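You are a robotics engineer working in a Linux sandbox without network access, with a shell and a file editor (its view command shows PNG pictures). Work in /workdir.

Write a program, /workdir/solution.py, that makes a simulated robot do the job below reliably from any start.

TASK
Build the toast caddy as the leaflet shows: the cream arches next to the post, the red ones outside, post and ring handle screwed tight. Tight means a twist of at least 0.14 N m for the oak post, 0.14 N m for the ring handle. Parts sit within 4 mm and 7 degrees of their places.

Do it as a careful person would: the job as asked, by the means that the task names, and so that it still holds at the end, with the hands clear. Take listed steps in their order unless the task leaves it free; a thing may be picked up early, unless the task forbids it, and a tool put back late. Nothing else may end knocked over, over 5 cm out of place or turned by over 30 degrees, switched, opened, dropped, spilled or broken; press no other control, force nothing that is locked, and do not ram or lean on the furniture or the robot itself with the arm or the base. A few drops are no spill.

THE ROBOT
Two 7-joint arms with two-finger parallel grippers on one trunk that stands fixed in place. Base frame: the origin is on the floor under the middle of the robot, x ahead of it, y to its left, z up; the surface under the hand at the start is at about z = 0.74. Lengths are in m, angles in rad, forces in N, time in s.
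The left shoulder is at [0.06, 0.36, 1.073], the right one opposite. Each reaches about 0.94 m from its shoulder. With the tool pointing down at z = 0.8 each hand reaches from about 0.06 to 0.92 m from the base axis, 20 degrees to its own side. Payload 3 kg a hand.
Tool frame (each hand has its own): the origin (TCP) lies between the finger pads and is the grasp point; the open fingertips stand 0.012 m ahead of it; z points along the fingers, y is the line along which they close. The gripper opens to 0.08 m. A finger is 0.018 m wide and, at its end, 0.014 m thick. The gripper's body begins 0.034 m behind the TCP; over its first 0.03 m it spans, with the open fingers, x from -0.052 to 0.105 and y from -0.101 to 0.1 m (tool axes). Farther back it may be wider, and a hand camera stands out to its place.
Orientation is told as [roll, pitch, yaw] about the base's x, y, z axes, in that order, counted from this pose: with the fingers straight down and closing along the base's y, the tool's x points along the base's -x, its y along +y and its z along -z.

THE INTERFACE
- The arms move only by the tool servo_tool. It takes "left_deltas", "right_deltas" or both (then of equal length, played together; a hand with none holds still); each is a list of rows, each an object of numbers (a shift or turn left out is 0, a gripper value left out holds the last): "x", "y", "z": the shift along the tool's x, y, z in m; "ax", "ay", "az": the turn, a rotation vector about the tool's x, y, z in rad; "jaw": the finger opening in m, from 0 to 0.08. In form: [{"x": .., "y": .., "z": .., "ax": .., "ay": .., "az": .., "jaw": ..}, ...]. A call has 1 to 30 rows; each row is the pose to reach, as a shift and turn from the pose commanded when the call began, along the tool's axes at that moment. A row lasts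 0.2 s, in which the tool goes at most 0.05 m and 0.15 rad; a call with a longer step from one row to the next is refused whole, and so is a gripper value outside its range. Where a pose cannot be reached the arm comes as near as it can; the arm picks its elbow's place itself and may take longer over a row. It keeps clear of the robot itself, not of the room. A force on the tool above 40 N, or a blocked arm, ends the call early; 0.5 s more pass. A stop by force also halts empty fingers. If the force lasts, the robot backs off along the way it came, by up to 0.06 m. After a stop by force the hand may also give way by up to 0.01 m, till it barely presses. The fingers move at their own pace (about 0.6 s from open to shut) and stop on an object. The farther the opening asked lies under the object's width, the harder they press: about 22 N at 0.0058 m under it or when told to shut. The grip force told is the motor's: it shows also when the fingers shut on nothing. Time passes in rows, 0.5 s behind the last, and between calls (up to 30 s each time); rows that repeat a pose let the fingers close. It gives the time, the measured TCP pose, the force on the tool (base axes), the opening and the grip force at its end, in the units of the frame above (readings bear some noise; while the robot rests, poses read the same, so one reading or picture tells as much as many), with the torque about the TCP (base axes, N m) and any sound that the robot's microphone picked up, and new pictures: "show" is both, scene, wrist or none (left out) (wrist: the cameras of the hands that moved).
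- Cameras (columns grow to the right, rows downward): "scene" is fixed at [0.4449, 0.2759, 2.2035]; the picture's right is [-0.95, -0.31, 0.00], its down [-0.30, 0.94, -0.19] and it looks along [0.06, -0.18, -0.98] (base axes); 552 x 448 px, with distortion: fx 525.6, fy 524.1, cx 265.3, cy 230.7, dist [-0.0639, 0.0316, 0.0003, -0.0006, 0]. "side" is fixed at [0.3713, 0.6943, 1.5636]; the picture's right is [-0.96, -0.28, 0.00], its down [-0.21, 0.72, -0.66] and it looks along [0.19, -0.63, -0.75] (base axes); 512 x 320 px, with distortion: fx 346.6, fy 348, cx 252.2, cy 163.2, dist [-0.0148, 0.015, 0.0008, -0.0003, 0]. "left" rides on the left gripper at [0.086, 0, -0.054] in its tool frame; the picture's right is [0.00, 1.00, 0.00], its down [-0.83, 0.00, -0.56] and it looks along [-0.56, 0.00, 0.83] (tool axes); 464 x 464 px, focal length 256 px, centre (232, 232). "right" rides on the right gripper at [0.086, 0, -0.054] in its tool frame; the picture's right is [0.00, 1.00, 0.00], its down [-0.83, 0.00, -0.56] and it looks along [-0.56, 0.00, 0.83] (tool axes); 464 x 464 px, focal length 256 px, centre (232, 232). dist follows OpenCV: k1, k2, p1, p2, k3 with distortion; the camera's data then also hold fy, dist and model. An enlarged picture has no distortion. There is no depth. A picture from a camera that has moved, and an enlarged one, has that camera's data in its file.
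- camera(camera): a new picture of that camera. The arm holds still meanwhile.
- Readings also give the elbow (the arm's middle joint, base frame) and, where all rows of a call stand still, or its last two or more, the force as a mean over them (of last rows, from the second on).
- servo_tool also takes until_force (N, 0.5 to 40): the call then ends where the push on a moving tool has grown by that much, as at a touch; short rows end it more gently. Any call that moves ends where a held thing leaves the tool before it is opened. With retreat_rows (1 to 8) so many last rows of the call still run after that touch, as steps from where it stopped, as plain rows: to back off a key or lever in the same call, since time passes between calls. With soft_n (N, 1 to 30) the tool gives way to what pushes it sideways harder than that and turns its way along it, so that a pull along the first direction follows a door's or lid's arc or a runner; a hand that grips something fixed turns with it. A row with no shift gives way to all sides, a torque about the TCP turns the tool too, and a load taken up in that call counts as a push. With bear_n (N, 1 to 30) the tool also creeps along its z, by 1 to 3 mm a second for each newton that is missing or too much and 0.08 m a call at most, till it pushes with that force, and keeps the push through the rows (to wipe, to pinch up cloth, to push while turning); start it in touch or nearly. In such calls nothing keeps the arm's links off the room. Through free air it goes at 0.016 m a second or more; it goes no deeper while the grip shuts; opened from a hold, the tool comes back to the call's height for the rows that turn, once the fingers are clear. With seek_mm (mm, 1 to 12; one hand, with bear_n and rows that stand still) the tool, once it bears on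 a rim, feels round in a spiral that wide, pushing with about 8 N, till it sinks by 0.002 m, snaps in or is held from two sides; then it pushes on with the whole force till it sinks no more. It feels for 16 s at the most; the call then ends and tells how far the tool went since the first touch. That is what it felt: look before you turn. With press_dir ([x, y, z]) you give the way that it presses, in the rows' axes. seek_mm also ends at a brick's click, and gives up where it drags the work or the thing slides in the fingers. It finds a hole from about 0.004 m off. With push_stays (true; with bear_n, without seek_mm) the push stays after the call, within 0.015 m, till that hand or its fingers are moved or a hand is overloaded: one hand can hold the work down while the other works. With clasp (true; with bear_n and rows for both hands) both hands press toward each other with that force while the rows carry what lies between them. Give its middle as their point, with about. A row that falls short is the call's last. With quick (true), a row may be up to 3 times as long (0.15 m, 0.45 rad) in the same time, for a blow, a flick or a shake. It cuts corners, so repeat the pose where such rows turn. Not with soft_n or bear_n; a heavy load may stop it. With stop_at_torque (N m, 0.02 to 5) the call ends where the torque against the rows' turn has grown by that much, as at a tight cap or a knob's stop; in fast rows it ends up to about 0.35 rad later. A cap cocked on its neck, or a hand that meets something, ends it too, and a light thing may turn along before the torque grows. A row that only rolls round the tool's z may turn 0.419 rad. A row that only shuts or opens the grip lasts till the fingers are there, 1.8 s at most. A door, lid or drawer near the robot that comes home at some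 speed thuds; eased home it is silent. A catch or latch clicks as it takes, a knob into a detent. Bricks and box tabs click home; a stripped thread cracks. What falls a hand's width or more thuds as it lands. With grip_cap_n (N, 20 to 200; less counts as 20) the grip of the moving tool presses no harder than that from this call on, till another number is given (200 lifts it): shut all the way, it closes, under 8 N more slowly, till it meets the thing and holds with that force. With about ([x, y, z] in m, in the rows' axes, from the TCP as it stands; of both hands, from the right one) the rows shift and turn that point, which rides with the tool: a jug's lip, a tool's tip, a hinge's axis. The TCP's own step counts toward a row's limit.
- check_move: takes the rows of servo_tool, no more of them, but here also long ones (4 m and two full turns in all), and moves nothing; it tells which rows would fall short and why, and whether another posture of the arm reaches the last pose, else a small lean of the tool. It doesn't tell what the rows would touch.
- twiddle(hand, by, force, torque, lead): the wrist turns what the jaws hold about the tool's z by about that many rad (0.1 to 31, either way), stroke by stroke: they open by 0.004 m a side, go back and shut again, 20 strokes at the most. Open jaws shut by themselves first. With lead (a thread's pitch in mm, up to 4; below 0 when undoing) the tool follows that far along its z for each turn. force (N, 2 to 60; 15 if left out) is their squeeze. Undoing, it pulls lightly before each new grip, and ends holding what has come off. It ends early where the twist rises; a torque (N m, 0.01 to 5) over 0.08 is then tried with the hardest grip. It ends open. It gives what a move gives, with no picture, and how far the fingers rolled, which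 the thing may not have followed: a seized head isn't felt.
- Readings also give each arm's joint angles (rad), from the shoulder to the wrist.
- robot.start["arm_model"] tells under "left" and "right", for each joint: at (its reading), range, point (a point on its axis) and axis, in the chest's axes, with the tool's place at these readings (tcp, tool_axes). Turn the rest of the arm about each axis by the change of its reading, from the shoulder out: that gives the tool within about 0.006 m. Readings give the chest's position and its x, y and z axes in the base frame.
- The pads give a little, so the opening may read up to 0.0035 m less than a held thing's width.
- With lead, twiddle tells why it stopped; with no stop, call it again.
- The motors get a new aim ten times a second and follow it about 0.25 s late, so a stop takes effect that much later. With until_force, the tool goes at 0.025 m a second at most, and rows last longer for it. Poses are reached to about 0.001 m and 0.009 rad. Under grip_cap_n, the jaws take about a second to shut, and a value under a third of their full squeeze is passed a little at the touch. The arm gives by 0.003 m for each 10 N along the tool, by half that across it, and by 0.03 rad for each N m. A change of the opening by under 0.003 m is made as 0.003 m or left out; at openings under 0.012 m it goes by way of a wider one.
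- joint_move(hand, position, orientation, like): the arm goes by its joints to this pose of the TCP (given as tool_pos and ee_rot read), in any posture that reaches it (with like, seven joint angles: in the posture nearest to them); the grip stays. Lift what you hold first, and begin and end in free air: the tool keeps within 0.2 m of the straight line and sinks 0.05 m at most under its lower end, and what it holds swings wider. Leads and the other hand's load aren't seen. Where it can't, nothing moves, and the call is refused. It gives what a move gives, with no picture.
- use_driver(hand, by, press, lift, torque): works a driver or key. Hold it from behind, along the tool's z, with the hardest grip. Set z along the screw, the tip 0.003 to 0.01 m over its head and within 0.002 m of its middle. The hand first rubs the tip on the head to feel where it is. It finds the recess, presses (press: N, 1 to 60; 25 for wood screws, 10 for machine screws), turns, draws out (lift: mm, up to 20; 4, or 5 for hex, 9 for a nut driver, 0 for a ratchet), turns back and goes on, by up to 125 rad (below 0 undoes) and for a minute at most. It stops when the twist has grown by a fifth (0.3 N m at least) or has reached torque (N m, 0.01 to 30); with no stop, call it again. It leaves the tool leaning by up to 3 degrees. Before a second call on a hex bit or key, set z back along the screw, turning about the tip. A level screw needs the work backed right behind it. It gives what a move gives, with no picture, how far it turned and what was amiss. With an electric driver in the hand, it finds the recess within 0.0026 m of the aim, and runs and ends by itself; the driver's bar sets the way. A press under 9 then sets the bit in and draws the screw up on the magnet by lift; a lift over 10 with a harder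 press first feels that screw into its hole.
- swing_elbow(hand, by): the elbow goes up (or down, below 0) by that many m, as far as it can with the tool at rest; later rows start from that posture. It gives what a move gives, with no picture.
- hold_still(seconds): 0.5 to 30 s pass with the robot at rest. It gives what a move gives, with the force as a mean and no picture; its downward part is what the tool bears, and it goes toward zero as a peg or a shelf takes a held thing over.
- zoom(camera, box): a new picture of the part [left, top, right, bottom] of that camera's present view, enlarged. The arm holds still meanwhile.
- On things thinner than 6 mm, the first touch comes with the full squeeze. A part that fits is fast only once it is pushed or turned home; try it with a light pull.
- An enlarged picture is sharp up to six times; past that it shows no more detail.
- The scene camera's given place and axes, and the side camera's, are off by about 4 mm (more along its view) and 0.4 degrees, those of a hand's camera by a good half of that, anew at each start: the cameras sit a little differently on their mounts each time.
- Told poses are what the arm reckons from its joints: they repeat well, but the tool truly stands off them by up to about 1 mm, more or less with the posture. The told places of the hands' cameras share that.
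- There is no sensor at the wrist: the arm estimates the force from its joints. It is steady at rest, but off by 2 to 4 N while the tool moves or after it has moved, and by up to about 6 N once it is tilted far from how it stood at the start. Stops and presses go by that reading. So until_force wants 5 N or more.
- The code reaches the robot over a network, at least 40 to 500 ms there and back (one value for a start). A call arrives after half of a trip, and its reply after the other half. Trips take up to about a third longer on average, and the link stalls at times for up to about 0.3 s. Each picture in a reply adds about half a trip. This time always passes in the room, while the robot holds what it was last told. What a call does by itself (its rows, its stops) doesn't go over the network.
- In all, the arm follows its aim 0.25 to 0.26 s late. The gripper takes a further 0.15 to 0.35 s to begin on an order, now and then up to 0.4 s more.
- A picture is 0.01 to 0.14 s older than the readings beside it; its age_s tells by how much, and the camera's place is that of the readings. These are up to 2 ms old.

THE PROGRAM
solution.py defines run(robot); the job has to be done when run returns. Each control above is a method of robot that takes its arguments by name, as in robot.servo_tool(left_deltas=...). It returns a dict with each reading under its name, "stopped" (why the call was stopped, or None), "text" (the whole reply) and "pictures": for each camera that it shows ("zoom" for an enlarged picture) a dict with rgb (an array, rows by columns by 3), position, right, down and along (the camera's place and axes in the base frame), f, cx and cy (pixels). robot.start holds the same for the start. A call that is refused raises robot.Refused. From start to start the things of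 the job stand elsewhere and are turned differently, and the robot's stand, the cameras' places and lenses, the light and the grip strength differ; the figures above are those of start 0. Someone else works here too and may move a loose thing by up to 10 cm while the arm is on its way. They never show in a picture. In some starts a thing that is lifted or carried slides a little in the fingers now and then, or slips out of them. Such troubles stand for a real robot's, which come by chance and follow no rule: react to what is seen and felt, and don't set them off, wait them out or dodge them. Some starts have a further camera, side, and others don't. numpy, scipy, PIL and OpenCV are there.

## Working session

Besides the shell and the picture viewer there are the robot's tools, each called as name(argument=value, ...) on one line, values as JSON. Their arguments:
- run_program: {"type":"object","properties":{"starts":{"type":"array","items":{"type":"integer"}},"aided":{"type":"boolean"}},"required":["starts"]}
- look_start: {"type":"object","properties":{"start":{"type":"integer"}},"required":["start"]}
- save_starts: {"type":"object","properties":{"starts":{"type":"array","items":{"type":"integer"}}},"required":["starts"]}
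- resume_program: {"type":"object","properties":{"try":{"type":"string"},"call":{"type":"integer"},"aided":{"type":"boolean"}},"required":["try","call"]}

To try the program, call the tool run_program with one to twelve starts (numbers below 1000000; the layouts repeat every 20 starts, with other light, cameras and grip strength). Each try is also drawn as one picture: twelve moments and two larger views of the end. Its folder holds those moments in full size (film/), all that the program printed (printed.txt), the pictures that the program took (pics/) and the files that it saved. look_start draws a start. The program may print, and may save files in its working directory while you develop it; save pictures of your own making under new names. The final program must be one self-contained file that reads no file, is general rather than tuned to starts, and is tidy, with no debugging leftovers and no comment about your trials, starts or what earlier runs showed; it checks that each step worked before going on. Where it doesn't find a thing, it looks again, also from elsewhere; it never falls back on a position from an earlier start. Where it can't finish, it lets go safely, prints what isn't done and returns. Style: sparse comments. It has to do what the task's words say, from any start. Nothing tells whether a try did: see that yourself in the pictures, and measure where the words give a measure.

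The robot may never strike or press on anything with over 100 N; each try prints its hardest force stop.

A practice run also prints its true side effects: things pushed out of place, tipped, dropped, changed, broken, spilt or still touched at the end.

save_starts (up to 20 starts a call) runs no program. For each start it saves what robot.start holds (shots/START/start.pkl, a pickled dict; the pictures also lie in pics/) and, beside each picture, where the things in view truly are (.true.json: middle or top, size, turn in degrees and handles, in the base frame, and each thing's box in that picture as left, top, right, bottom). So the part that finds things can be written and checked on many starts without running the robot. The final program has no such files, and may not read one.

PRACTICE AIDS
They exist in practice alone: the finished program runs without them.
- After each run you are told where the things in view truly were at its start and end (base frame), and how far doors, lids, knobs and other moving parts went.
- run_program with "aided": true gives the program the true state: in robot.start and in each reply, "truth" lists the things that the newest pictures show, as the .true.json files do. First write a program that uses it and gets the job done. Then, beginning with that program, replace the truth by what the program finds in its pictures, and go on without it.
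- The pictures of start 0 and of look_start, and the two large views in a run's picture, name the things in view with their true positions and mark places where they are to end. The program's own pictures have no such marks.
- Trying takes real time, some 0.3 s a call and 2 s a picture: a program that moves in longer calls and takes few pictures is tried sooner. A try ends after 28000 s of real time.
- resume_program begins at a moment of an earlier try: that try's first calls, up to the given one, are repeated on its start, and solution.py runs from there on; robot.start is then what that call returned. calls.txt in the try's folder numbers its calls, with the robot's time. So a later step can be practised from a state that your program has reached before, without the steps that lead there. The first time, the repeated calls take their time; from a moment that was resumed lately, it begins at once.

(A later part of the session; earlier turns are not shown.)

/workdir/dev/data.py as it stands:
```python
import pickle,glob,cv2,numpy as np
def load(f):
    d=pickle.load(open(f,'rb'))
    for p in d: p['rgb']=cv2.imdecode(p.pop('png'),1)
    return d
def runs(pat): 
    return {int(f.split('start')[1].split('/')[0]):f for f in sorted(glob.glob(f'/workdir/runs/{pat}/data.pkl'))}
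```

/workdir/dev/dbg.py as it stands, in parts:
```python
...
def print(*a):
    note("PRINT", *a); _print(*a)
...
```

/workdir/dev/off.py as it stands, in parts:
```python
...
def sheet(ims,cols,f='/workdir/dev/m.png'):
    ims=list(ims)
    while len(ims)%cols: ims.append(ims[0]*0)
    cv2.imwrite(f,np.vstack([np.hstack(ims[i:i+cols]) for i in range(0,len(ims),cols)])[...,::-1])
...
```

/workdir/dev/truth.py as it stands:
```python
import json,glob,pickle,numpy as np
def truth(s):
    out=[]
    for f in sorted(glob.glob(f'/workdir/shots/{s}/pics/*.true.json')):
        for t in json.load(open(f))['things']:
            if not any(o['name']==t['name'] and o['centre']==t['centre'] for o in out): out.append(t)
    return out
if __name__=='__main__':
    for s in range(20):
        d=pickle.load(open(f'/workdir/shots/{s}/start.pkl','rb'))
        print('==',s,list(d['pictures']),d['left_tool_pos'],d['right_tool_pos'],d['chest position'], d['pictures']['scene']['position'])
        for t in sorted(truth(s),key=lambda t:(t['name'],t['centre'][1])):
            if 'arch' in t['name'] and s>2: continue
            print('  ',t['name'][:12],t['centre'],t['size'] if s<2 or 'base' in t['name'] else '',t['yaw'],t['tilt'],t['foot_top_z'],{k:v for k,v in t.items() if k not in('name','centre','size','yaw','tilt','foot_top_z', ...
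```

```bash
cd /workdir/runs; for s in 31 38; do echo == $s; n=$(grep -n PRINT 014_start$s/log.txt | head -1 | cut -d: -f1); sed -n "$((n-22)),$((n+40))p" 014_start$s/log.txt | grep -v anchor | cut -c1-230; done
```

```text
== 31
39 t235 held 0.864 slid [0.04 -0.98 -0.20] [5.9 -2.7 -0.8] at [-0.7 -1.8 38.6] [6.3 -4.3 1.4] #29 #30
40 t242 lowered -2.0 [0.18 0.11 0.45] [-2.7 2.7 0.4] True
43 t245 check 0.968 [-0.06 -0.10 0.44] [-5.4 6.7 -0.2] 180.0 #31 #32
44 t252 chose right crumb tray [693.1 -246.2 755.0] 3.3 True True 3
45 t257 see 1.0 [1.3 2.3 -1.8] 5.3 #33
46 t260 see 0.993 [0.15 -0.05 0.20] 0.604 #33 #34
47 t265 grip 0.045 0.717 None
48 t277 base [-0.95 0.09 0.35] 0.0645 0.932
51 t285 held 0.734 slid [-0.4 -0.9 -1.4] [10.0 43.0 8.1] at [-0.7 -1.6 36.7] [5.0 42.4 0.4] #36 #37
52 t291 lowered -2.0 [-0.66 -0.31 0.33] [2.7 7.5 0.4] False
55 t296 check 0.938 [-0.55 0.09 0.36] [9.1 5.4 0.6] -180.0 #38 #39
56 t302 chose right cream arch [567.8 -338.4 796.7] 4.7 True True 4
57 t306 see 0.737 [0.8 -2.0 -1.9] 1.4 #40
58 t309 see 0.866 [-0.5 1.5 0.6] 0.886 #40 #41
59 t313 grip 0.0045 1.2 None
60 t320 base [0.15 -0.71 -0.16] -0.0561 0.909
61 t322 PRINT no place from which to see the cream arch; trying again
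62 t324 base [0.34 0.64 -0.23] 0.00464 0.94
63 t325 PRINT no place from which to see the cream arch; trying again
64 t325 put down [568.1 -338.9 795.5] 0
65 t362 base [-0.13 -0.29 0.23] 0.0472 0.874
66 t362 stock cream arch (0.79 [568.6 -338.3 796.4] 1.0) (0.74 [574.9 -303.2 796.7] 1.0) (0.67 [579.2 288.0 795.5] 1.0) (0.47 [580.0 217.7 795.5] 1.0)
67 t362 stock red arch (0.74 [578.7 322.6 784.6] 1.0) (0.74 [579.7 252.7 784.9] 1.0) (0.71 [562.7 -373.5 785.5] 1.0) (0.19 [760.7 -617.1 775.0] 1.0)
68 t362 stock jam pot (0.93 [747.7 -384.8 768.2] 1.0)
69 t362 stock butter pot (0.82 [565.9 375.0 767.9] 1.0)
70 t362 stock crumb tray
71 t362 stock ring handle (0.79 [646.8 -476.6 753.1] -0.42)
72 t362 stock oak post
73 t362 chose right cream arch [574.9 -303.2 796.7] 4.7 True True 4
74 t372 see 0.639 [0.2 -3.0 -2.1] 1.9 #50
75 t375 see 0.832 [-0.5 1.7 1.3] 0.663 #50 #51
76 t379 grip 0.0045 0.615 None
77 t386 base [-0.27 -0.02 -0.30] -0.0383 0.954
80 t391 held 0.895 slid [1.9 -0.5 -0.4] [-6.2 -18.3 9.9] at [1.6 -0.8 44.1] [-8.8 -17.4 9.0] #53 #54
81 t399 lowered -2.0 [0.11 0.13 0.34] [5.0 2.5 -0.7] True
84 t403 check 0.839 [-0.60 -0.40 0.47] [-4.3 23.7 -4.8] 89.7 #55 #56
85 t407 chose right cream arch [568.6 -338.3 796.4] 4.0 True True 4
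86 t410 see 0.714 [-0.2 -1.1 -0.9] 1.4 #57
87 t413 see 0.849 [-0.28 0.66 0.16] 0.999 #57 #58
88 t418 grip 0.0045 0.587 None
89 t424 base [-0.01 0.00 0.10] -0.0429 0.94
92 t430 held 0.949 slid [-1.6 0.8 0.3] [6.3 12.5 9.2] at [-1.3 0.7 44.0] [4.4 7.5 8.0] #60 #61
93 t438 lowered -2.0 [0.06 0.73 1.00] [-1.1 -6.4 -1.4] False
96 t442 check 0.777 [-0.1 -1.8 1.5] [-11.3 -14.3 -4.2] -90.2 #62 #63
97 t446 chose left cream arch [579.2 288.0 795.5] 4.7 True True 4
98 t450 see 0.841 [0.36 -0.99 -0.39] 1.4 #64
99 t453 see 0.904 [0.06 0.36 0.43] 0.415 #64 #65
100 t458 grip 0.0045 0.433 None
101 t464 base [0.90 0.43 0.25] 0.052 0.861
== 38
50 t332 grip 0.045 0.612 None
51 t338 base [-1.0 -0.6 -1.2] -0.173 0.933
54 t346 held 0.657 slid [1.0 1.1 -1.1] [4.6 11.6 -0.3] at [0.4 0.9 37.6] [1.5 9.6 -0.8] #36 #37
55 t354 lowered -2.0 [-0.2 -0.2 2.7] [2.4 0.6 -2.1] True
58 t355 held 0.692 slid [-0.10 0.26 0.30] [4.7 4.0 4.5] at [0.5 0.5 38.0] [7.8 4.5 1.2] #38 #39
59 t362 lowered -2.0 [-1.5 0.8 2.9] [-4.6 3.6 1.9] True
62 t364 held 0.619 slid [-0.65 -0.80 -0.50] [-5.7 -2.1 1.6] at [-1.3 -0.3 39.3] [-10.5 1.3 4.9] #40 #41
63 t371 lowered -2.0 [0.31 -0.33 0.04] [0.1 3.2 2.8] False
66 t375 check 0.664 [0.35 -0.18 0.46] [17.9 4.4 4.4] -179.7 #42 #43
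67 t382 chose right cream arch [507.7 -330.3 796.4] 4.7 True True 4
68 t387 see 0.834 [0.6 0.1 -1.3] 1.2 #44
69 t392 see 0.906 [0.15 -0.16 -0.00] 0.431 #44 #45
70 t397 grip 0.0044 0.543 None
71 t403 base [-1.3 0.8 0.3] -0.0648 0.932
72 t405 PRINT no place from which to see the cream arch; trying again
73 t408 base [0.35 -0.04 0.15] -0.0152 0.925
74 t410 PRINT no place from which to see the cream arch; trying again
75 t410 put down [508.5 -330.3 795.0] 0
76 t445 base [0.3 1.1 -0.3] 0.102 0.877
77 t445 stock cream arch (0.47 [502.1 -292.8 797.1] 1.0) (0.17 [863.5 111.1 795.6] 1.0) (0.16 [890.0 130.7 752.8] -0.02) (0.15 [891.3 8.2 793.4] 1.0)
78 t445 stock red arch (0.76 [512.6 -364.9 785.4] 1.0) (0.64 [496.5 -261.1 785.0] 1.0) (0.62 [517.8 307.5 784.7] 1.0) (0.58 [518.5 237.8 785.0] 1.0)
79 t445 stock jam pot (0.84 [686.8 -351.0 766.1] 1.0)
80 t445 stock butter pot (0.8 [734.2 342.3 767.7] 1.0)
81 t445 stock crumb tray
82 t445 stock ring handle (0.79 [521.9 -508.5 749.9] -0.22)
83 t445 stock oak post
84 t445 chose right cream arch [502.1 -292.8 797.1] 4.7 True True 4
85 t456 see 0.37 [0.9 -4.1 2.0] 0.927 #54
86 t461 see 0.411 [-0.8 4.2 -3.2] 1.0 #54 #55
87 t466 PRINT the fingers met something on the way to the cream arch; trying again
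88 t493 base [0.23 -0.52 -0.42] 0.108 0.915
89 t493 stock cream arch (0.25 [1042.4 -108.9 784.6] 1.0) (0.25 [967.7 35.4 786.4] 1.0) (0.23 [898.9 103.9 782.1] 1.0) (0.22 [875.8 127.2 793.6] 1.0)
90 t493 stock red arch (0.65 [513.0 -364.6 785.4] 1.0) (0.62 [519.4 237.6 784.0] 1.0) (0.61 [518.5 307.1 783.5] 1.0) (0.53 [497.2 -261.9 785.6] 1.0)
91 t493 stock jam pot (0.93 [686.2 -352.0 767.5] 1.0)
92 t493 stock butter pot (0.78 [735.0 342.4 764.9] 1.0)
93 t493 stock crumb tray
94 t493 stock ring handle (0.85 [522.4 -508.8 748.5] -0.2)
95 t493 stock oak post
96 t493 PRINT no cream arch in sight that can be picked up; trying again
97 t524 base [-0.17 0.06 -0.37] -0.0749 0.893
98 t524 stock cream arch (0.5 [501.8 -292.8 795.8] 1.0) (0.33 [967.7 170.6 794.9] 1.0) (0.25 [959.6 133.2 799.0] 1.0) (0.23 [1035.8 10.4 792.8] 1.0)
99 t524 stock red arch (0.79 [518.9 307.5 784.5] 1.0) (0.75 [496.2 -261.4 784.7] 1.0) (0.71 [513.8 -364.1 785.0] 1.0) (0.5 [518.3 237.4 784.4] 1.0)
100 t524 stock jam pot (0.91 [686.1 -351.8 766.8] 1.0)
101 t524 stock butter pot (0.82 [734.1 341.4 767.7] 1.0)
102 t524 stock crumb tray
103 t524 stock ring handle (0.9 [522.2 -508.8 749.4] -0.21)
104 t524 stock oak post
105 t524 chose right cream arch [501.8 -292.8 795.8] 4.6 True True 6
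106 t535 see 0.459 [-0.1 4.7 2.0] 7.8 #68
107 t540 see 0.474 [3.0 -4.8 3.2] 8.1 #68 #69
108 t549 grip 0.0104 2.6 None
109 t553 PRINT the fingers did not close on the cream arch; trying again
110 t578 base [-0.32 0.33 0.22] -0.00352 0.868
111 t578 stock cream arch (0.53 [501.4 -291.3 796.2] 1.0) (0.19 [1076.8 -40.1 741.6] 0.05) (0.15 [884.7 79.4 785.6] 1.0) (0.15 [859.6 94.9 796.8] 1.0)
112 t578 stock red arch (0.8 [518.4 307.7 784.4] 1.0) (0.7 [512.3 -364.2 785.3] 1.0) (0.69 [495.7 -260.2 784.6] 1.0) (0.62 [518.9 237.9 784.1] 1.0)
```

```bash
cd /workdir/dev; cat mont.py; grep -n "anchor \[0.00 0.00 0.00\] 0" ../runs/014_start*/log.txt; cat > t_v.py <<'E'
from off import *
s=int(sys.argv[1]); idx=[int(a) for a in sys.argv[3:]]
d=load(runs(sys.argv[2]+'*')[s])
ims=[cv2.resize(d[i]['rgb'],(464,464)) for i in idx]
for im,i in zip(ims,idx): cv2.putText(im,str(i),(5,20),0,0.7,(255,0,255),2)
sheet(ims,min(3,len(ims)))
E
python t_v.py 22 014 80 81 82 83
```

```text
import sys
from PIL import Image, ImageDraw
def mont(out,files,cols=3,scale=1.0):
    ims=[Image.open(f).convert('RGB') for f in files]
    ims=[i.resize((int(i.width*scale),int(i.height*scale)),Image.LANCZOS) for i in ims]
    w=max(i.width for i in ims);h=max(i.height for i in ims)
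    W=Image.new('RGB',(w*min(cols,len(ims)),h*((len(ims)+cols-1)//cols)))
    for k,i in enumerate(ims):
        ImageDraw.Draw(i).text((3,3),files[k].split('/')[-1][:-4],fill=(255,0,255))
        W.paste(i,(w*(k%cols),h*(k//cols)))
    W.save(out)
if __name__=='__main__': mont(sys.argv[1],sys.argv[4:],int(sys.argv[2]),float(sys.argv[3]))
../runs/014_start22/log.txt:132:131 t516    anchor [0.00 0.00 0.00] 0 #83
../runs/014_start33/log.txt:228:227 t788    anchor [0.00 0.00 0.00] 0 #143
```

View /workdir/dev/m.png

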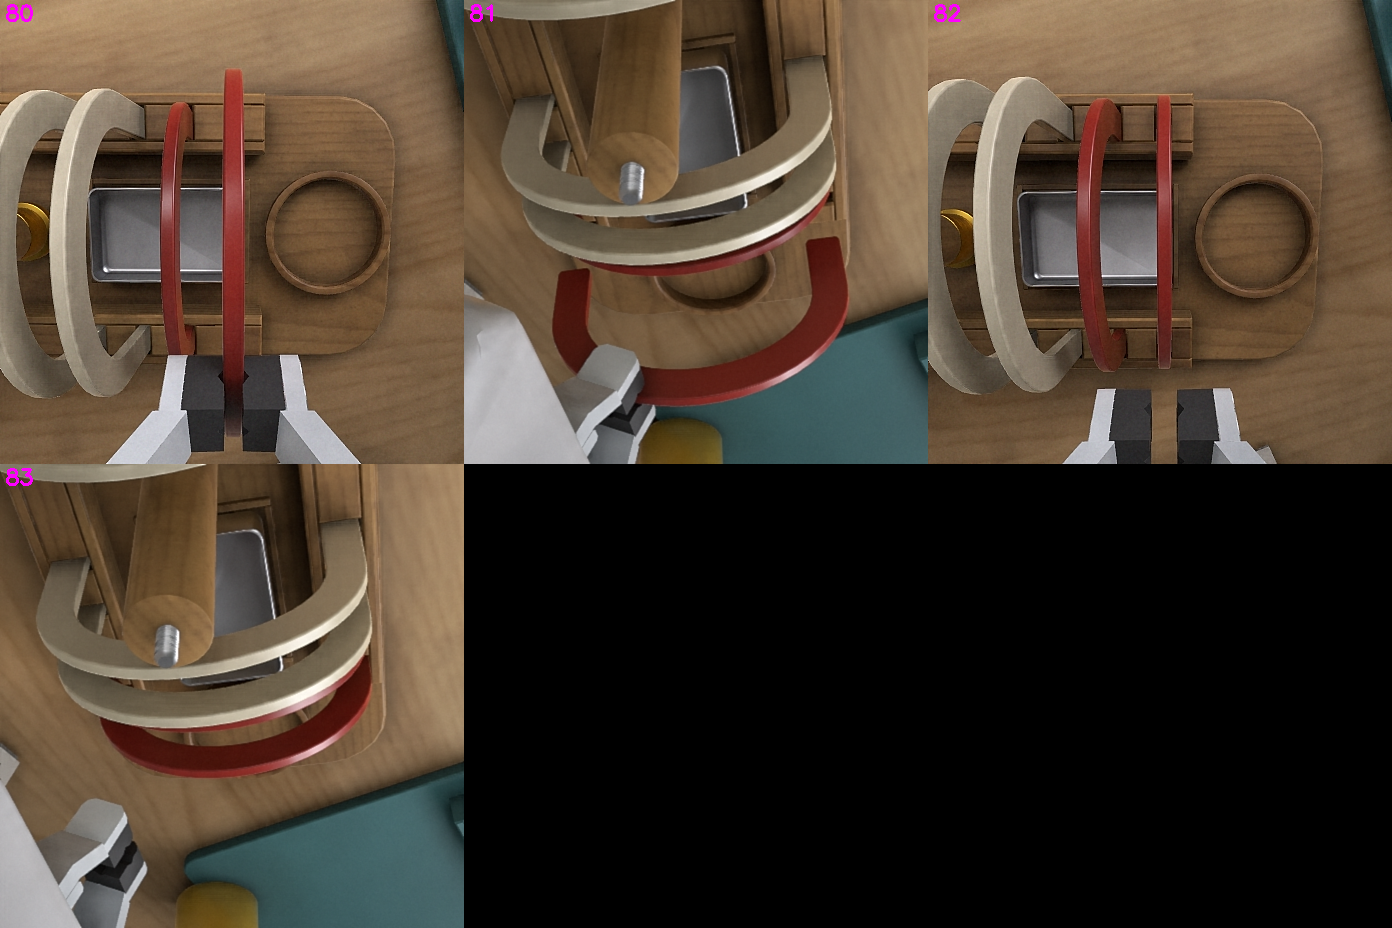

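```bash
cd /workdir/runs; for s in 34 39; do echo == $s; grep -v -E "anchor|stock (cream|red|jam|butter|ring)| base " 014_start$s/log.txt | cut -c1-250 | head -48; done
```

```text
== 34
1 t34 calibrated 4 [1.6 0.8 -4.1 1.6 0.3 -0.6] [-0.04 -0.05]
2 t50 calibrated 4 [1.4 0.5 0.4 -2.0 -1.5 -1.7] [-0.00 -0.02]
7 t55 stock crumb tray (0.96 [594.1 -352.0 753.2] 1.0) (0.93 [620.2 206.2 752.7] 1.0)
9 t55 stock oak post (0.16 [529.0 317.0 808.4] 1.0)
10 t55 chose left oak post [529.0 317.0 808.4] 4.1 True True 0
11 t66 see 0.476 [-1.4 -7.8 -5.1] 1.8 #14
12 t70 see 0.0818 [-0.5 -1.2 -1.1] 1.1 #14 #15
13 t70 PRINT the oak post is not where it was; trying again
19 t86 stock crumb tray (0.83 [620.6 206.2 751.9] 1.0) (0.81 [593.7 -352.3 753.4] 1.0)
21 t86 stock oak post (0.21 [528.7 316.7 807.9] 1.0)
22 t86 chose left oak post [528.7 316.7 807.9] 4.1 True True 0
23 t101 see 0.481 [-1.0 -8.1 -4.9] 1.6 #22
24 t105 see 0.303 [0.6 7.9 0.0] 0.581 #22 #23
25 t109 grip 0.0245 0.98 None
26 t112 REPLY servo_tool stopped in row 4 (left hand): the held thing left the tool; the commanded pose is now the measured one
27 t112 PRINT the oak post slipped out of the fingers; trying again
33 t130 stock crumb tray (0.95 [619.9 205.9 752.2] 1.0) (0.89 [594.4 -352.1 755.4] 1.0)
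35 t130 stock oak post (0.5 [549.4 238.6 759.5] -0)
36 t130 PRINT no oak post in sight that can be picked up; trying again
42 t159 stock crumb tray (0.95 [620.7 206.2 752.6] 1.0) (0.52 [339.8 -778.6 755.2] 1.0)
44 t159 stock oak post (0.28 [550.5 236.3 760.5] 0.05)
45 t159 PRINT no oak post in sight that can be picked up; trying again
51 t187 stock crumb tray (0.91 [620.0 206.1 752.7] 1.0) (0.85 [594.0 -352.7 754.1] 1.0)
53 t187 stock oak post (0.51 [550.1 238.2 759.9] -0)
54 t187 PRINT no oak post in sight that can be picked up; trying again
60 t213 stock crumb tray (0.94 [594.3 -352.0 754.9] 1.0) (0.91 [619.9 205.7 752.7] 1.0)
62 t213 stock oak post (0.56 [549.7 237.0 760.9] 0.01)
63 t213 PRINT no oak post in sight that can be picked up; trying again
69 t241 stock crumb tray (0.97 [594.7 -352.5 753.8] 1.0) (0.95 [619.9 206.1 753.0] 1.0)
71 t241 stock oak post (0.55 [549.7 238.4 759.8] 0.01)
72 t241 PRINT no oak post in sight that can be picked up; trying again
78 t270 stock crumb tray (0.92 [619.9 206.3 753.4] 1.0) (0.9 [594.8 -352.0 754.1] 1.0)
80 t270 stock oak post (0.57 [549.8 238.2 758.8] 0)
81 t270 PRINT no oak post in sight that can be picked up; trying again
82 t270 PRINT Not done: the oak post could not be fitted. Not fitted: 4 cream arch, 4 red arch, 1 jam pot, 1 butter pot, 2 crumb tray, 1 ring handle, 1 oak post
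== 39
1 t32 calibrated 4 [-1.0 3.5 -3.5 1.0 -3.1 -3.6] [0.04 0.03]
2 t48 calibrated 4 [0.8 1.0 1.1 1.5 -0.3 0.7] [0.01 -0.02]
7 t52 stock crumb tray (0.89 [631.0 282.9 752.3] 1.0) (0.87 [708.2 -314.5 752.1] 1.0)
9 t52 stock oak post (0.32 [627.6 363.6 809.7] 1.0)
10 t52 chose left oak post [627.6 363.6 809.7] 4.8 True True 0
11 t64 see 0.238 [2.3 -6.8 -6.5] 1.7 #14
12 t66 see 0.279 [-2.0 4.8 6.2] 1.1 #14 #15
13 t71 grip 0.0247 0.671 None
14 t78 REPLY servo_tool stopped in row 21 (left hand): the held thing left the tool; the commanded pose is now the measured one
15 t78 PRINT the oak post slipped out of the fingers; trying again
21 t100 stock crumb tray (0.97 [709.2 -315.3 752.7] 1.0) (0.91 [631.6 281.1 752.9] 1.0)
23 t100 stock oak post (0.59 [654.8 44.7 770.9] 0.04)
24 t100 chose right oak post [654.8 44.7 770.9] -2.6 False True 1
25 t115 see 0.276 [0.53 0.40 -0.96] 1.4 #22
26 t117 see 0.272 [0.06 -0.02 0.20] 1.6 #22 #23
27 t122 PRINT the fingers met something on the way to the oak post; trying again
28 t127 REPLY servo_tool left hand out of reach, approached as far as the arm can: row 7 (row 7: the arm would meet the other arm; short by 0.017 m and 0.035 rad)
34 t139 stock crumb tray (0.98 [709.0 -315.3 752.3] 1.0) (0.9 [631.6 281.3 753.1] 1.0)
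36 t139 stock oak post (0.11 [673.9 49.9 808.5] 1.0)
37 t139 chose right oak post [673.9 49.9 808.5] 4.8 True True 0
38 t154 see 0.089 [-12.3 -0.9 -1.4] 0.277 #30
39 t154 PRINT the oak post is not where it was; trying again
45 t178 stock crumb tray (0.98 [631.6 281.4 753.6] 1.0) (0.96 [708.0 -315.3 753.9] 1.0)
47 t178 stock oak post (0.46 [655.3 45.1 770.6] 0.05)
48 t178 PRINT no oak post in sight that can be picked up; trying again
54 t207 stock crumb tray (1.0 [708.2 -314.8 753.3] 1.0) (0.96 [631.0 281.8 753.9] 1.0)
56 t207 stock oak post (0.11 [670.8 44.0 809.1] 1.0)
57 t207 chose right oak post [670.8 44.0 809.1] 4.8 True True 0
58 t222 see 0.0831 [-11.3 8.8 1.1] 1.5 #43
59 t222 PRINT the oak post is not where it was; trying again
65 t247 stock crumb tray (0.92 [709.4 -314.7 752.7] 1.0) (0.91 [631.2 281.6 753.0] 1.0)
67 t247 stock oak post (0.52 [654.6 45.2 770.9] 0.06)
68 t247 chose right oak post [654.6 45.2 770.9] -3.5 False True 1
69 t262 see 0.29 [0.25 0.39 -0.78] 1.9 #50
70 t265 see 0.285 [0.32 -0.39 0.89] 0.341 #50 #51
71 t270 grip 0.0233 3.7 None
72 t278 see 0.754 [2.3 -1.7 -6.4] 2.9 #52
73 t281 see 0.409 [-2.7 4.2 4.3] 4.8 #52 #53
74 t285 grip 0.0238 0.885 None
78 t302 held 0.755 slid [-0.3 -0.9 1.1] [1.1 -0.7 -0.1] at [-0.4 -1.8 39.0] [-0.9 -0.5 1.1] #55 #56
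79 t308 lowered -2.0 [-0.3 -0.4 4.3] [0.7 3.2 3.1] True
80 t325 stroke 3.7 0.0238 1.3 [-3.8 1.2 0.2] [0.6 -0.2 1.3] [6.1 -0.7 2228.3]
81 t347 stroke 8.3 0.0238 1.3 [0.7 -2.3 -0.3] [-0.1 0.7 2.0] [3.0 -4.5 2319.3]
82 t368 stroke 13.0 0.0245 1.0 [-3.4 1.4 -0.1] [-0.73 -0.22 0.80] [-5.4 3.1 1943.3]
83 t386 stroke 17.2 0.0247 1.1 [-1.0 0.0 -1.4] [-0.12 -0.32 0.10] [-0.4 -4.5 2036.3]
87 t406 tight 19.2 -18/3/24.7 -10/4/24.7 3/5/24.7 -7/6/24.7 -4/4/24.7 -13/4/24.7 -13/5/24.7 -9/5/24.7 11/7/24.7 -6/6/24.7 27/6/24.7 -27/6/24.7 -15/5/24.7 -5/4/24.7 4/9/24.7 9/9/24.7 21/8/24.7 24/7/24.5 7/6/24.0 38/6/24.0 0.38 0.024
91 t410 check 0.589 [-3.7 -1.1 0.7] [-13.1 39.0 -2.6] -131.1 #61 #62
92 t414 chose right crumb tray [709.4 -314.7 752.7] 2.7 True True 3
```

```bash
cd /workdir/runs; ls; grep -H "left the tool" */log.txt | cut -c1-170; for d in 013* 014*; do echo $d picks $(grep -c " grip " $d/log.txt) slips $(grep -c "left the tool" $d/log.txt); done
```

```text
002_start0
003_start0
004_start0
005_start20
005_start21
005_start22
005_start23
005_start24
005_start25
005_start26
005_start27
005_start28
005_start29
006_start0
007_start0
008_start0
009_start0
009_start21
010_start0
011_start0
011_start21
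012_start0
012_start21
012_start22
012_start28
013_start22
013_start30
013_start31
013_start32
013_start33
013_start34
014_start22
014_start30
014_start31
014_start33
014_start34
014_start36
014_start38
014_start39
012_start0/log.txt:55 t392 REPLY servo_tool stopped in row 2 (left hand): the held thing left the tool; the commanded pose is now the measured one
012_start21/log.txt:51 t424 REPLY servo_tool stopped in row 2 (left hand): the held thing left the tool; the commanded pose is now the measured one
012_start28/log.txt:55 t475 REPLY servo_tool stopped in row 2 (left hand): the held thing left the tool; the commanded pose is now the measured one
014_start22/log.txt:146 t556 REPLY servo_tool stopped in row 3 (right hand): the held thing left the tool; the commanded pose is now the measured one
014_start22/log.txt:299 t865 REPLY servo_tool heard: thud stopped in row 8 (right hand): the held thing left the tool; the commanded pose is now the measured one
014_start34/log.txt:26 t112 REPLY servo_tool stopped in row 4 (left hand): the held thing left the tool; the commanded pose is now the measured one
014_start39/log.txt:14 t78 REPLY servo_tool stopped in row 21 (left hand): the held thing left the tool; the commanded pose is now the measured one
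014_start39/log.txt:113 t485 REPLY servo_tool stopped in row 11 (left hand): the held thing left the tool; the commanded pose is now the measured one
013_start22 picks 2 slips 0
013_start30 picks 3 slips 0
013_start31 picks 4 slips 0
013_start32 picks 6 slips 0
013_start33 picks 2 slips 0
013_start34 picks 14 slips 0
014_start22 picks 14 slips 2
014_start30 picks 15 slips 0
014_start31 picks 8 slips 0
014_start33 picks 15 slips 0
014_start34 picks 1 slips 1
014_start36 picks 9 slips 0
014_start38 picks 10 slips 0
014_start39 picks 16 slips 2
```

```bash
cd /workdir/runs; grep -v -E "anchor|stock (cream|jam|butter|ring|oak)| base " 014_start39/log.txt | cut -c1-200 | sed -n '48,175p' | grep -v -E " see | grip "
```

```text
92 t414 chose right crumb tray [709.4 -314.7 752.7] 2.7 True True 3
99 t445 held 0.623 slid [-2.1 -0.2 -3.5] [3.7 -41.0 -0.8] at [-0.5 0.9 36.8] [1.3 -38.4 3.4] #66 #67
100 t451 lowered -2.0 [0.45 -0.82 0.84] [1.3 8.6 -5.7] True
103 t454 check 0.99 [0.67 -0.01 0.47] [-24.1 2.8 -7.2] -0.417 #68 #69
104 t456 REPLY servo_tool right hand out of reach, approached as far as the arm can: row 1 (row 1: the arm would meet the other arm; short by 0.032 m and 0.0 rad)
105 t457 REPLY servo_tool right hand out of reach, approached as far as the arm can: row 1 (row 1: the arm would meet the other arm; short by 0.018 m and 0.14 rad)
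106 t458 REPLY servo_tool right hand out of reach, approached as far as the arm can: row 1 (row 1: the arm would meet the other arm; short by 0.031 m and 0.0 rad)
107 t459 REPLY servo_tool right hand out of reach, approached as far as the arm can: row 1 (row 1: the arm would meet the other arm; short by 0.018 m and 0.14 rad)
108 t459 chose left crumb tray [631.2 281.6 753.0] -2.2 False False 8
112 t479 put down [540.0 120.0 747.8] 45.8
113 t485 REPLY servo_tool stopped in row 11 (left hand): the held thing left the tool; the commanded pose is now the measured one
114 t489 PRINT the crumb tray slipped out of the fingers; trying again
117 t515 stock red arch (0.84 [519.0 -407.8 783.9] 1.0) (0.78 [516.6 320.5 785.3] 1.0) (0.77 [518.2 -301.0 783.9] 1.0) (0.73 [515.5 251.4 785.9] 1.0)
120 t515 stock crumb tray (0.91 [541.6 116.8 746.9] 1.0)
123 t515 chose right crumb tray [541.6 116.8 746.9] 3.4 True True 5
130 t544 held 0.732 slid [-0.03 -0.32 0.32] [-0.3 -3.2 -8.9] at [0.0 -1.1 39.1] [-1.2 -4.0 -3.1] #81 #82
131 t549 lowered -2.0 [0.35 0.54 0.78] [-1.2 -4.0 -2.1] True
134 t552 check 0.957 [0.95 0.16 0.65] [1.1 5.5 -1.3] 179.9 #83 #84
135 t556 chose right cream arch [518.8 -336.7 795.2] 4.7 True True 4
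142 t578 held 0.961 slid [0.40 0.38 -0.05] [-1.7 -10.9 -4.4] at [1.0 0.9 44.7] [-3.8 -10.5 2.8] #88 #89
143 t585 lowered -2.0 [-0.33 -0.63 0.87] [1.6 -0.5 1.4] True
146 t588 check 0.868 [-0.50 -0.84 0.96] [-5.9 12.4 -3.3] 89.8 #90 #91
147 t592 chose left cream arch [515.5 216.1 796.4] 4.0 True True 4
154 t618 held 0.73 slid [3.0 -1.9 -0.3] [-13.3 -34.5 -3.6] at [2.8 -1.4 43.8] [-16.9 -34.5 -8.0] #95 #96
155 t624 lowered -2.0 [0.4 -0.4 2.6] [-3.5 -0.5 1.3] True
158 t627 check 0.729 [-1.2 0.1 0.5] [-0.9 49.6 1.7] 90.1 #97 #98
159 t634 chose right cream arch [518.9 -371.9 795.1] 4.7 True True 4
166 t654 held 0.873 slid [2.0 -1.7 0.5] [-12.6 -12.3 -4.0] at [1.0 -1.7 45.6] [-10.0 -12.4 -4.6] #102 #103
167 t661 lowered -2.0 [-0.02 -0.21 0.15] [2.5 -1.3 2.2] True
170 t665 check 0.625 [-0.56 0.20 0.94] [61.0 4.1 -1.8] -90.1 #104 #105
171 t668 chose left cream arch [516.3 286.0 796.3] 4.0 True True 4
178 t695 held 0.846 slid [-5.4 0.9 3.9] [10.3 51.6 -0.0] at [-4.9 -0.1 47.6] [7.0 45.4 2.9] #109 #110
179 t698 lowered -2.0 [-0.5 0.1 16.5] [4.5 0.4 -1.4] True
182 t700 held 0.801 slid [-0.32 0.12 0.45] [1.4 -1.3 -2.5] at [-0.2 0.3 44.3] [5.9 -3.2 -2.0] #111 #112
183 t703 lowered -2.0 [0.5 0.4 17.5] [-2.9 4.8 7.2] True
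186 t704 held 0.849 slid [0.54 -0.07 0.37] [0.9 -3.3 -1.6] at [0.5 0.2 43.8] [-1.8 1.3 7.4] #113 #114
187 t708 lowered -2.0 [-0.8 -0.1 16.8] [2.7 0.4 -3.2] True
190 t709 held 0.817 slid [-0.37 0.39 -0.28] [4.6 0.4 2.6] at [-0.7 0.8 43.2] [5.6 0.5 -0.9] #115 #116
191 t715 lowered -2.0 [1.1 0.9 0.9] [-4.0 -4.6 0.8] False
194 t719 check 0.735 [0.5 -0.3 1.5] [3.7 17.1 -2.6] -90.1 #117 #118
195 t726 chose right red arch [518.2 -301.0 783.9] 3.8 True True 6
202 t750 held 0.858 slid [-6.9 -1.4 -1.4] [-11.9 55.1 5.8] at [-8.1 -1.5 42.3] [-11.2 57.8 4.0] #122 #123
203 t755 lowered 8.0 [-0.1 -0.3 8.5] [-2.7 -1.3 -3.6] False
206 t758 check 0.801 [-0.80 -0.46 0.81] [-6.1 20.6 -7.0] -90.4 #124 #125
207 t764 chose left red arch [516.6 320.5 785.3] 4.0 True True 4
214 t784 held 0.623 slid [-4.8 -0.2 -5.3] [8.3 86.5 0.9] at [-5.3 -0.1 38.6] [10.3 89.4 -5.9] #129 #130
215 t790 lowered -2.0 [-0.1 -0.6 5.9] [-3.9 -2.6 3.4] True
216 t792 REPLY servo_tool left hand out of reach, approached as far as the arm can: row 1 (row 1: the arm is stretched; short by 0.003 m and 0.0 rad)
217 t793 REPLY servo_tool left hand out of reach, approached as far as the arm can: row 1 (row 1: the arm is stretched; short by 0.023 m and 0.0 rad)
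220 t793 check 0.54 [-2.5 -3.1 -0.5] [13.6 -1.2 -4.5] 89.7 #131 #132
221 t793 PRINT the red arch does not sit in its place; trying again
224 t816 stock red arch (0.74 [519.5 -405.6 781.7] 1.0) (0.65 [515.9 251.2 784.7] 1.0) (0.14 [714.5 -653.7 778.3] 1.0)
227 t816 stock crumb tray
230 t816 chose left red arch [515.9 251.2 784.7] 4.0 True True 4
237 t842 held 0.759 slid [-3.1 -0.5 2.1] [-5.2 28.4 7.4] at [0.2 0.5 55.3] [-9.0 21.3 12.4] #142 #143
238 t844 REPLY servo_tool stopped in row 3 (left hand): the force on the tool passed its limit at 45 N (the readings are from after the stop); the commanded pose is n
239 t845 lowered -2.0 [4.2 -1.2 46.9] [-0.8 -0.7 8.7] True
242 t846 held 0.687 slid [-2.3 0.7 8.7] [6.8 18.2 -7.2] at [1.8 -0.6 55.7] [5.9 18.5 2.3] #144 #145
243 t847 REPLY servo_tool stopped in row 3 (left hand): the force on the tool passed its limit at 56 N (the readings are from after the stop); the commanded pose is n
244 t848 lowered -2.0 [5.9 -1.7 53.8] [-5.1 3.5 2.1] True
247 t849 held 0.719 slid [-3.4 0.1 1.8] [4.4 62.1 -3.0] at [3.2 -1.6 56.2] [-0.4 65.5 -5.2] #146 #147
248 t850 REPLY servo_tool stopped in row 3 (left hand): the force on the tool passed its limit at 52 N (the readings are from after the stop); the commanded pose is n
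249 t852 lowered -2.0 [8.2 -2.2 54.0] [3.3 11.5 -6.6] True
252 t852 held 0.687 slid [-5.5 -0.0 2.8] [-0.6 71.9 -0.4] at [4.8 -2.3 55.8] [1.5 86.4 -3.0] #148 #149
253 t854 REPLY servo_tool stopped in row 4 (left hand): the force on the tool passed its limit at 48 N (the readings are from after the stop); the commanded pose is n
254 t855 lowered -2.0 [9.2 -1.2 53.3] [-1.4 23.4 -4.1] True
257 t856 held 0.701 slid [-5.5 0.4 3.1] [3.2 82.9 1.3] at [5.9 -1.3 55.8] [2.0 108.3 -2.3] #150 #151
258 t858 REPLY servo_tool stopped in row 4 (left hand): the force on the tool passed its limit at 49 N (the readings are from after the stop); the commanded pose is n
259 t859 lowered -2.0 [11.3 -1.5 52.6] [-0.1 15.3 0.2] True
262 t860 held 0.715 slid [-6.1 0.3 3.2] [0.3 98.1 -1.7] at [6.4 -1.8 55.9] [0.5 117.3 -3.8] #152 #153
263 t861 REPLY servo_tool stopped in row 4 (left hand): the force on the tool passed its limit at 53 N (the readings are from after the stop); the commanded pose is n
264 t862 lowered -2.0 [13.2 -0.2 51.9] [-1.6 7.3 -5.6] True
267 t863 held 0.748 slid [-9.3 -0.3 4.8] [0.6 126.4 0.8] at [7.0 -1.2 55.5] [-0.6 135.7 -8.8] #154 #155
268 t865 REPLY servo_tool the left forearm leant on something, up to 8 N stopped in row 5 (left hand): the force on the tool passed its limit at 48 N (the readings are from after the stop); the comman
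269 t866 lowered 2.0 [12.3 -1.5 50.9] [-6.2 7.7 -4.1] True
272 t867 held 0.717 slid [-6.9 0.0 5.5] [-0.7 93.1 -0.5] at [9.2 -1.7 55.9] [-7.0 102.7 -9.1] #156 #157
273 t868 REPLY servo_tool stopped in row 4 (left hand): the force on the tool passed its limit at 41 N (the readings are from after the stop); the commanded pose is n
274 t870 lowered 2.0 [12.8 -1.7 52.7] [-1.4 6.6 0.4] True
275 t870 PRINT the red arch does not go in; trying again
276 t870 put down [517.7 251.8 785.7] 0
279 t898 stock red arch (0.86 [505.0 253.3 803.7] 1.0) (0.8 [518.9 -407.0 785.7] 1.0) (0.41 [633.0 59.3 786.0] 1.0)
282 t898 stock crumb tray
285 t898 chose left red arch [505.0 253.3 803.7] 3.9 True True 4
292 t923 held 0.711 slid [-1.0 -0.7 3.7] [-11.8 8.0 -5.3] at [2.5 -0.3 56.4] [-9.6 1.0 -9.8] #167 #168
293 t926 REPLY servo_tool stopped in row 3 (left hand): the force on the tool passed its limit at 40 N (the readings are from after the stop); the commanded pose is n
294 t926 PRINT the red arch slipped out of the fingers; trying again
297 t952 stock red arch (0.73 [518.5 -406.0 785.9] 1.0) (0.61 [619.2 79.3 767.3] 0.09) (0.51 [658.0 61.3 764.7] 0.11)
300 t952 stock crumb tray
303 t952 chose right red arch [518.5 -406.0 785.9] 4.0 True True 4
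310 t978 held 0.915 slid [2.0 1.6 3.1] [16.4 -43.3 7.0] at [-1.7 2.2 56.7] [11.6 -42.3 2.7] #178 #179
311 t980 REPLY servo_tool stopped in row 3 (right hand): the force on the tool passed its limit at 40 N (the readings are from after the stop); the commanded pose is 
312 t981 lowered -2.0 [-3.7 -0.6 49.2] [3.5 -12.3 -4.1] True
```

```bash
cd /workdir/runs; for s in 33 31; do echo == $s; grep -E "PRINT|stock (cream|crumb)|chose|see " 014_start$s/log.txt | grep -v -E "crumb tray$|cream arch$" | cut -c1-200 | awk '/PRINT/{p=6} {a[NR]=$0} END{for(i=1;i<=NR;i++){k=0; for(j=i-3;j<=i+2;j++) if(a[j]~/PRINT/) k=1; if(k) print a[i]}}' | head -44; done; cd ../dev; python - <<'E'
from truth import truth
for s in (18,13,11):
    t=truth(s)
    print(s,type(t))
    for k in t: 
        if 'arch' in str(k) or 'base' in str(k): print('  ',k if not isinstance(t,dict) else (k,t[k].get('middle') if isinstance(t[k],dict) else t[k]))
E
```

```text
== 33
48 t242 see 0.935 [-1.3 2.1 2.2] 2.6 #34
49 t246 see 0 [0.00 0.15 0.13] 0.057 #34 #35
50 t246 PRINT the crumb tray is not where it was; trying again
52 t268 stock cream arch (0.73 [419.4 -319.4 797.7] 1.0) (0.72 [419.8 -284.7 797.7] 1.0) (0.62 [420.1 252.2 798.0] 1.0) (0.58 [420.8 322.2 797.8] 1.0)
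56 t268 stock crumb tray (0.84 [603.0 279.7 754.7] 1.0)
59 t268 chose left crumb tray [603.0 279.7 754.7] 3.8 True True 3
95 t385 chose left cream arch [420.1 252.2 798.0] 4.6 True True 6
96 t391 see 0.143 [0.62 -0.43 -0.28] 0.72 #63
97 t391 PRINT the cream arch is not where it was; trying again
99 t417 stock cream arch (0.64 [419.7 252.9 797.9] 1.0) (0.6 [420.4 322.8 797.8] 1.0)
106 t417 chose left cream arch [420.4 322.8 797.8] 4.6 True True 6
107 t427 see 0.677 [-0.5 -1.1 -1.5] 0.553 #70
118 t459 chose left cream arch [419.7 252.9 797.9] 4.0 True True 4
119 t463 see 0.135 [-0.40 -0.57 0.09] 0.54 #77
120 t463 PRINT the cream arch is not where it was; trying again
122 t482 stock cream arch (0.62 [420.0 251.8 796.8] 1.0)
129 t482 chose left cream arch [420.0 251.8 796.8] 3.9 True True 4
130 t495 see 0.114 [0.4 -0.3 1.1] 1.3 #84
131 t495 PRINT the cream arch is not where it was; trying again
133 t517 stock cream arch (0.17 [549.4 -745.1 796.4] 1.0)
140 t517 PRINT no cream arch in sight that can be picked up; trying again
142 t540 stock cream arch (0.74 [419.8 252.6 796.1] 1.0)
149 t540 chose left cream arch [419.8 252.6 796.1] 4.0 True True 4
150 t550 see 0.579 [-3.5 -3.2 -2.2] 2.3 #97
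222 t764 see 0.964 [0.01 -0.14 -0.01] 2.5 #139
223 t773 see 0.928 [0.0 -0.8 -1.2] 0.975 #139 #140
228 t788 PRINT the place for the jam pot does not show; trying again
237 t815 chose right ring handle [459.4 -460.3 751.4] -1.5 False True 3
238 t818 see 0.883 [-3.9 2.2 -3.1] 5.2 #149
239 t825 see 0.656 [3.4 -2.3 3.2] 2.2 #149 #150
241 t842 see 0.825 [-1.5 2.2 -1.9] 4.8 #151
242 t848 see 0.768 [1.7 -1.7 2.5] 2.9 #151 #152
262 t979 PRINT The toast caddy is built.
== 31
57 t306 see 0.737 [0.8 -2.0 -1.9] 1.4 #40
58 t309 see 0.866 [-0.5 1.5 0.6] 0.886 #40 #41
61 t322 PRINT no place from which to see the cream arch; trying again
63 t325 PRINT no place from which to see the cream arch; trying again
66 t362 stock cream arch (0.79 [568.6 -338.3 796.4] 1.0) (0.74 [574.9 -303.2 796.7] 1.0) (0.67 [579.2 288.0 795.5] 1.0) (0.47 [580.0 217.7 795.5] 1.0)
73 t362 chose right cream arch [574.9 -303.2 796.7] 4.7 True True 4
74 t372 see 0.639 [0.2 -3.0 -2.1] 1.9 #50
109 t489 chose left cream arch [580.0 217.7 795.5] 4.0 True True 4
110 t492 see 0.119 [1.3 1.5 -0.8] 0.723 #71
111 t492 PRINT the cream arch is not where it was; trying again
113 t514 stock cream arch (0.51 [580.2 218.3 795.6] 1.0)
120 t514 chose left cream arch [580.2 218.3 795.6] 4.0 True True 4
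121 t524 see 0.792 [-0.27 -0.95 -0.83] 1.2 #78
122 t527 see 0.839 [-0.01 0.51 0.59] 0.19 #78 #79
125 t540 PRINT no place from which to see the cream arch; trying again
128 t576 stock cream arch (0.68 [580.4 217.5 795.2] 1.0)
135 t576 chose left cream arch [580.4 217.5 795.2] 4.0 True True 4
136 t586 see 0.233 [-0.08 -0.03 0.60] 0.509 #87
137 t586 PRINT the cream arch is not where it was; trying again
139 t607 stock cream arch (0.54 [580.3 218.0 795.2] 1.0)
146 t607 chose left cream arch [580.3 218.0 795.2] 4.0 True True 4
147 t615 see 0.214 [0.1 -0.4 1.2] 0.342 #94
148 t615 PRINT the cream arch is not where it was; trying again
150 t638 stock cream arch (0.62 [580.7 217.8 795.4] 1.0)
157 t638 chose left cream arch [580.7 217.8 795.4] 4.0 True True 4
158 t646 see 0.208 [0.95 0.98 -0.67] 0.837 #101
159 t646 PRINT the cream arch is not where it was; trying again
161 t668 stock cream arch (0.6 [580.5 217.5 796.0] 1.0)
168 t668 chose left cream arch [580.5 217.5 796.0] 4.0 True True 4
169 t676 see 0.164 [-0.43 0.12 0.31] 0.51 #108
170 t676 PRINT the cream arch is not where it was; trying again
172 t698 stock cream arch (0.61 [580.6 217.4 795.4] 1.0)
179 t698 chose left cream arch [580.6 217.4 795.4] 4.0 True True 4
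180 t707 see 0.228 [-0.2 -0.3 1.0] 0.73 #115
181 t707 PRINT the cream arch is not where it was; trying again
183 t728 stock cream arch (0.71 [580.2 218.0 795.7] 1.0)
190 t728 chose left cream arch [580.2 218.0 795.7] 4.0 True True 4
191 t738 see 0.237 [-0.1 -1.2 0.5] 0.521 #122
192 t738 PRINT the cream arch is not where it was; trying again
193 t738 PRINT Not done: the cream arch could not be fitted. Not fitted: 1 cream arch, 4 red arch, 1 jam pot, 1 butter pot, 1 ring handle
18 <class 'list'>
   {'name': 'toast caddy base', 'centre': [0.597, -0.013, 0.755], 'size': [0.376, 0.136, 0.03], 'yaw': 166.0, 'tilt': 0, 'foot_top_z': [0.74, 0.77], 'box': [7, 0, 158, 240]}
   {'name': 'tall arch', 'centre': [0.52, 0.272, 0.795], 'size': [0.005, 0.118, 0.095], 'yaw': -90.0, 'tilt': 0, 'foot_top_z': [0.748, 0.843], 'box': [327, 0, 386, 105]}
   {'name': 'tall arch', 'centre': [0.52, 0.202, 0.795], 'size': [0.005, 0.118, 0.095], 'yaw': -90.0, 'tilt': 0, 'foot_top_z': [0.748, 0.843], 'box': [266, 0, 291, 105]}
   {'name': 'low arch', 'centre': [0.52, 0.307, 0.785], 'size': [0.005, 0.118, 0.074], 'yaw': -90.0, 'tilt': 0, 'foot_top_z': [0.748, 0.822], 'box': [358, 0, 418, 102]}
   {'name': 'low arch', 'centre': [0.52, 0.237, 0.785], 'size': [0.005, 0.118, 0.074], 'yaw': -90.0, 'tilt': 0, 'foot_top_z': [0.748, 0.822], 'box': [297, 0, 331, 102]}
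   {'name': 'tall arch', 'centre': [0.505, -0.296, 0.795], 'size': [0.005, 0.118, 0.095], 'yaw': -81.0, 'tilt': 0, 'foot_top_z': [0.748, 0.843]}
   {'name': 'tall arch', 'centre': [0.511, -0.331, 0.795], 'size': [0.005, 0.118, 0.095], 'yaw': -81.0, 'tilt': 0, 'foot_top_z': [0.748, 0.843]}
   {'name': 'low arch', 'centre': [0.499, -0.262, 0.785], 'size': [0.005, 0.118, 0.074], 'yaw': -81.0, 'tilt': 0, 'foot_top_z': [0.748, 0.822]}
   {'name': 'low arch', 'centre': [0.516, -0.365, 0.785], 'size': [0.005, 0.118, 0.074], 'yaw': -81.0, 'tilt': 0, 'foot_top_z': [0.748, 0.822]}
13 <class 'list'>
   {'name': 'toast caddy base', 'centre': [0.566, 0.003, 0.755], 'size': [0.376, 0.136, 0.03], 'yaw': -77.0, 'tilt': 0, 'foot_top_z': [0.74, 0.77], 'box': [0, 13, 236, 194]}
   {'name': 'tall arch', 'centre': [0.42, 0.322, 0.795], 'size': [0.005, 0.118, 0.095], 'yaw': -90.0, 'tilt': 0, 'foot_top_z': [0.748, 0.843], 'box': [359, 0, 402, 31]}
   {'name': 'tall arch', 'centre': [0.42, 0.252, 0.795], 'size': [0.005, 0.118, 0.095], 'yaw': -90.0, 'tilt': 0, 'foot_top_z': [0.748, 0.843], 'box': [290, 0, 314, 31]}
   {'name': 'low arch', 'centre': [0.42, 0.357, 0.785], 'size': [0.005, 0.118, 0.074], 'yaw': -90.0, 'tilt': 0, 'foot_top_z': [0.748, 0.822], 'box': [393, 0, 432, 30]}
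   {'name': 'low arch', 'centre': [0.42, 0.287, 0.785], 'size': [0.005, 0.118, 0.074], 'yaw': -90.0, 'tilt': 0, 'foot_top_z': [0.748, 0.822], 'box': [324, 0, 350, 31]}
   {'name': 'tall arch', 'centre': [0.42, -0.287, 0.795], 'size': [0.005, 0.118, 0.095], 'yaw': -90.0, 'tilt': 0, 'foot_top_z': [0.748, 0.843]}
   {'name': 'tall arch', 'centre': [0.42, -0.322, 0.795], 'size': [0.005, 0.118, 0.095], 'yaw': -90.0, 'tilt': 0, 'foot_top_z': [0.748, 0.843]}
   {'name': 'low arch', 'centre': [0.42, -0.252, 0.785], 'size': [0.005, 0.118, 0.074], 'yaw': -90.0, 'tilt': 0, 'foot_top_z': [0.748, 0.822]}
   {'name': 'low arch', 'centre': [0.42, -0.357, 0.785], 'size': [0.005, 0.118, 0.074], 'yaw': -90.0, 'tilt': 0, 'foot_top_z': [0.748, 0.822]}
11 <class 'list'>
   {'name': 'toast caddy base', 'centre': [0.658, -0.054, 0.755], 'size': [0.376, 0.136, 0.03], 'yaw': 179.0, 'tilt': 0, 'foot_top_z': [0.74, 0.77], 'box': [5, 80, 160, 308]}
   {'name': 'tall arch', 'centre': [0.579, 0.287, 0.795], 'size': [0.005, 0.118, 0.095], 'yaw': -90.0, 'tilt': 0, 'foot_top_z': [0.748, 0.843], 'box': [329, 131, 375, 235]}
   {'name': 'tall arch', 'centre': [0.579, 0.217, 0.795], 'size': [0.005, 0.118, 0.095], 'yaw': -90.0, 'tilt': 0, 'foot_top_z': [0.748, 0.843], 'box': [280, 132, 305, 236]}
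   {'name': 'low arch', 'centre': [0.578, 0.322, 0.785], 'size': [0.005, 0.118, 0.074], 'yaw': -90.0, 'tilt': 0, 'foot_top_z': [0.748, 0.822], 'box': [361, 131, 398, 226]}
   {'name': 'low arch', 'centre': [0.579, 0.252, 0.785], 'size': [0.005, 0.118, 0.074], 'yaw': -90.0, 'tilt': 0, 'foot_top_z': [0.748, 0.822], 'box': [305, 132, 333, 226]}
   {'name': 'tall arch', 'centre': [0.575, -0.305, 0.795], 'size': [0.005, 0.118, 0.095], 'yaw': -100.0, 'tilt': 0, 'foot_top_z': [0.748, 0.843]}
   {'name': 'tall arch', 'centre': [0.568, -0.34, 0.795], 'size': [0.005, 0.118, 0.095], 'yaw': -100.0, 'tilt': 0, 'foot_top_z': [0.748, 0.843]}
   {'name': 'low arch', 'centre': [0.581, -0.271, 0.785], 'size': [0.005, 0.118, 0.074], 'yaw': -100.0, 'tilt': 0, 'foot_top_z': [0.748, 0.822]}
   {'name': 'low arch', 'centre': [0.562, -0.374, 0.785], 'size': [0.005, 0.118, 0.074], 'yaw': -100.0, 'tilt': 0, 'foot_top_z': [0.748, 0.822]}
```

```bash
cd /workdir/runs; python ../dev/mont.py ../dev/m.png 4 0.7 014_start33/o049_35.jpg 014_start33/o096_63.jpg 014_start33/o119_77.jpg 014_start31/o110_71.jpg 014_start31/o136_87.jpg 014_start31/o147_94.jpg 014_start38/o085_54.jpg 014_start38/o086_55.jpg
```

```text
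(no output)
```

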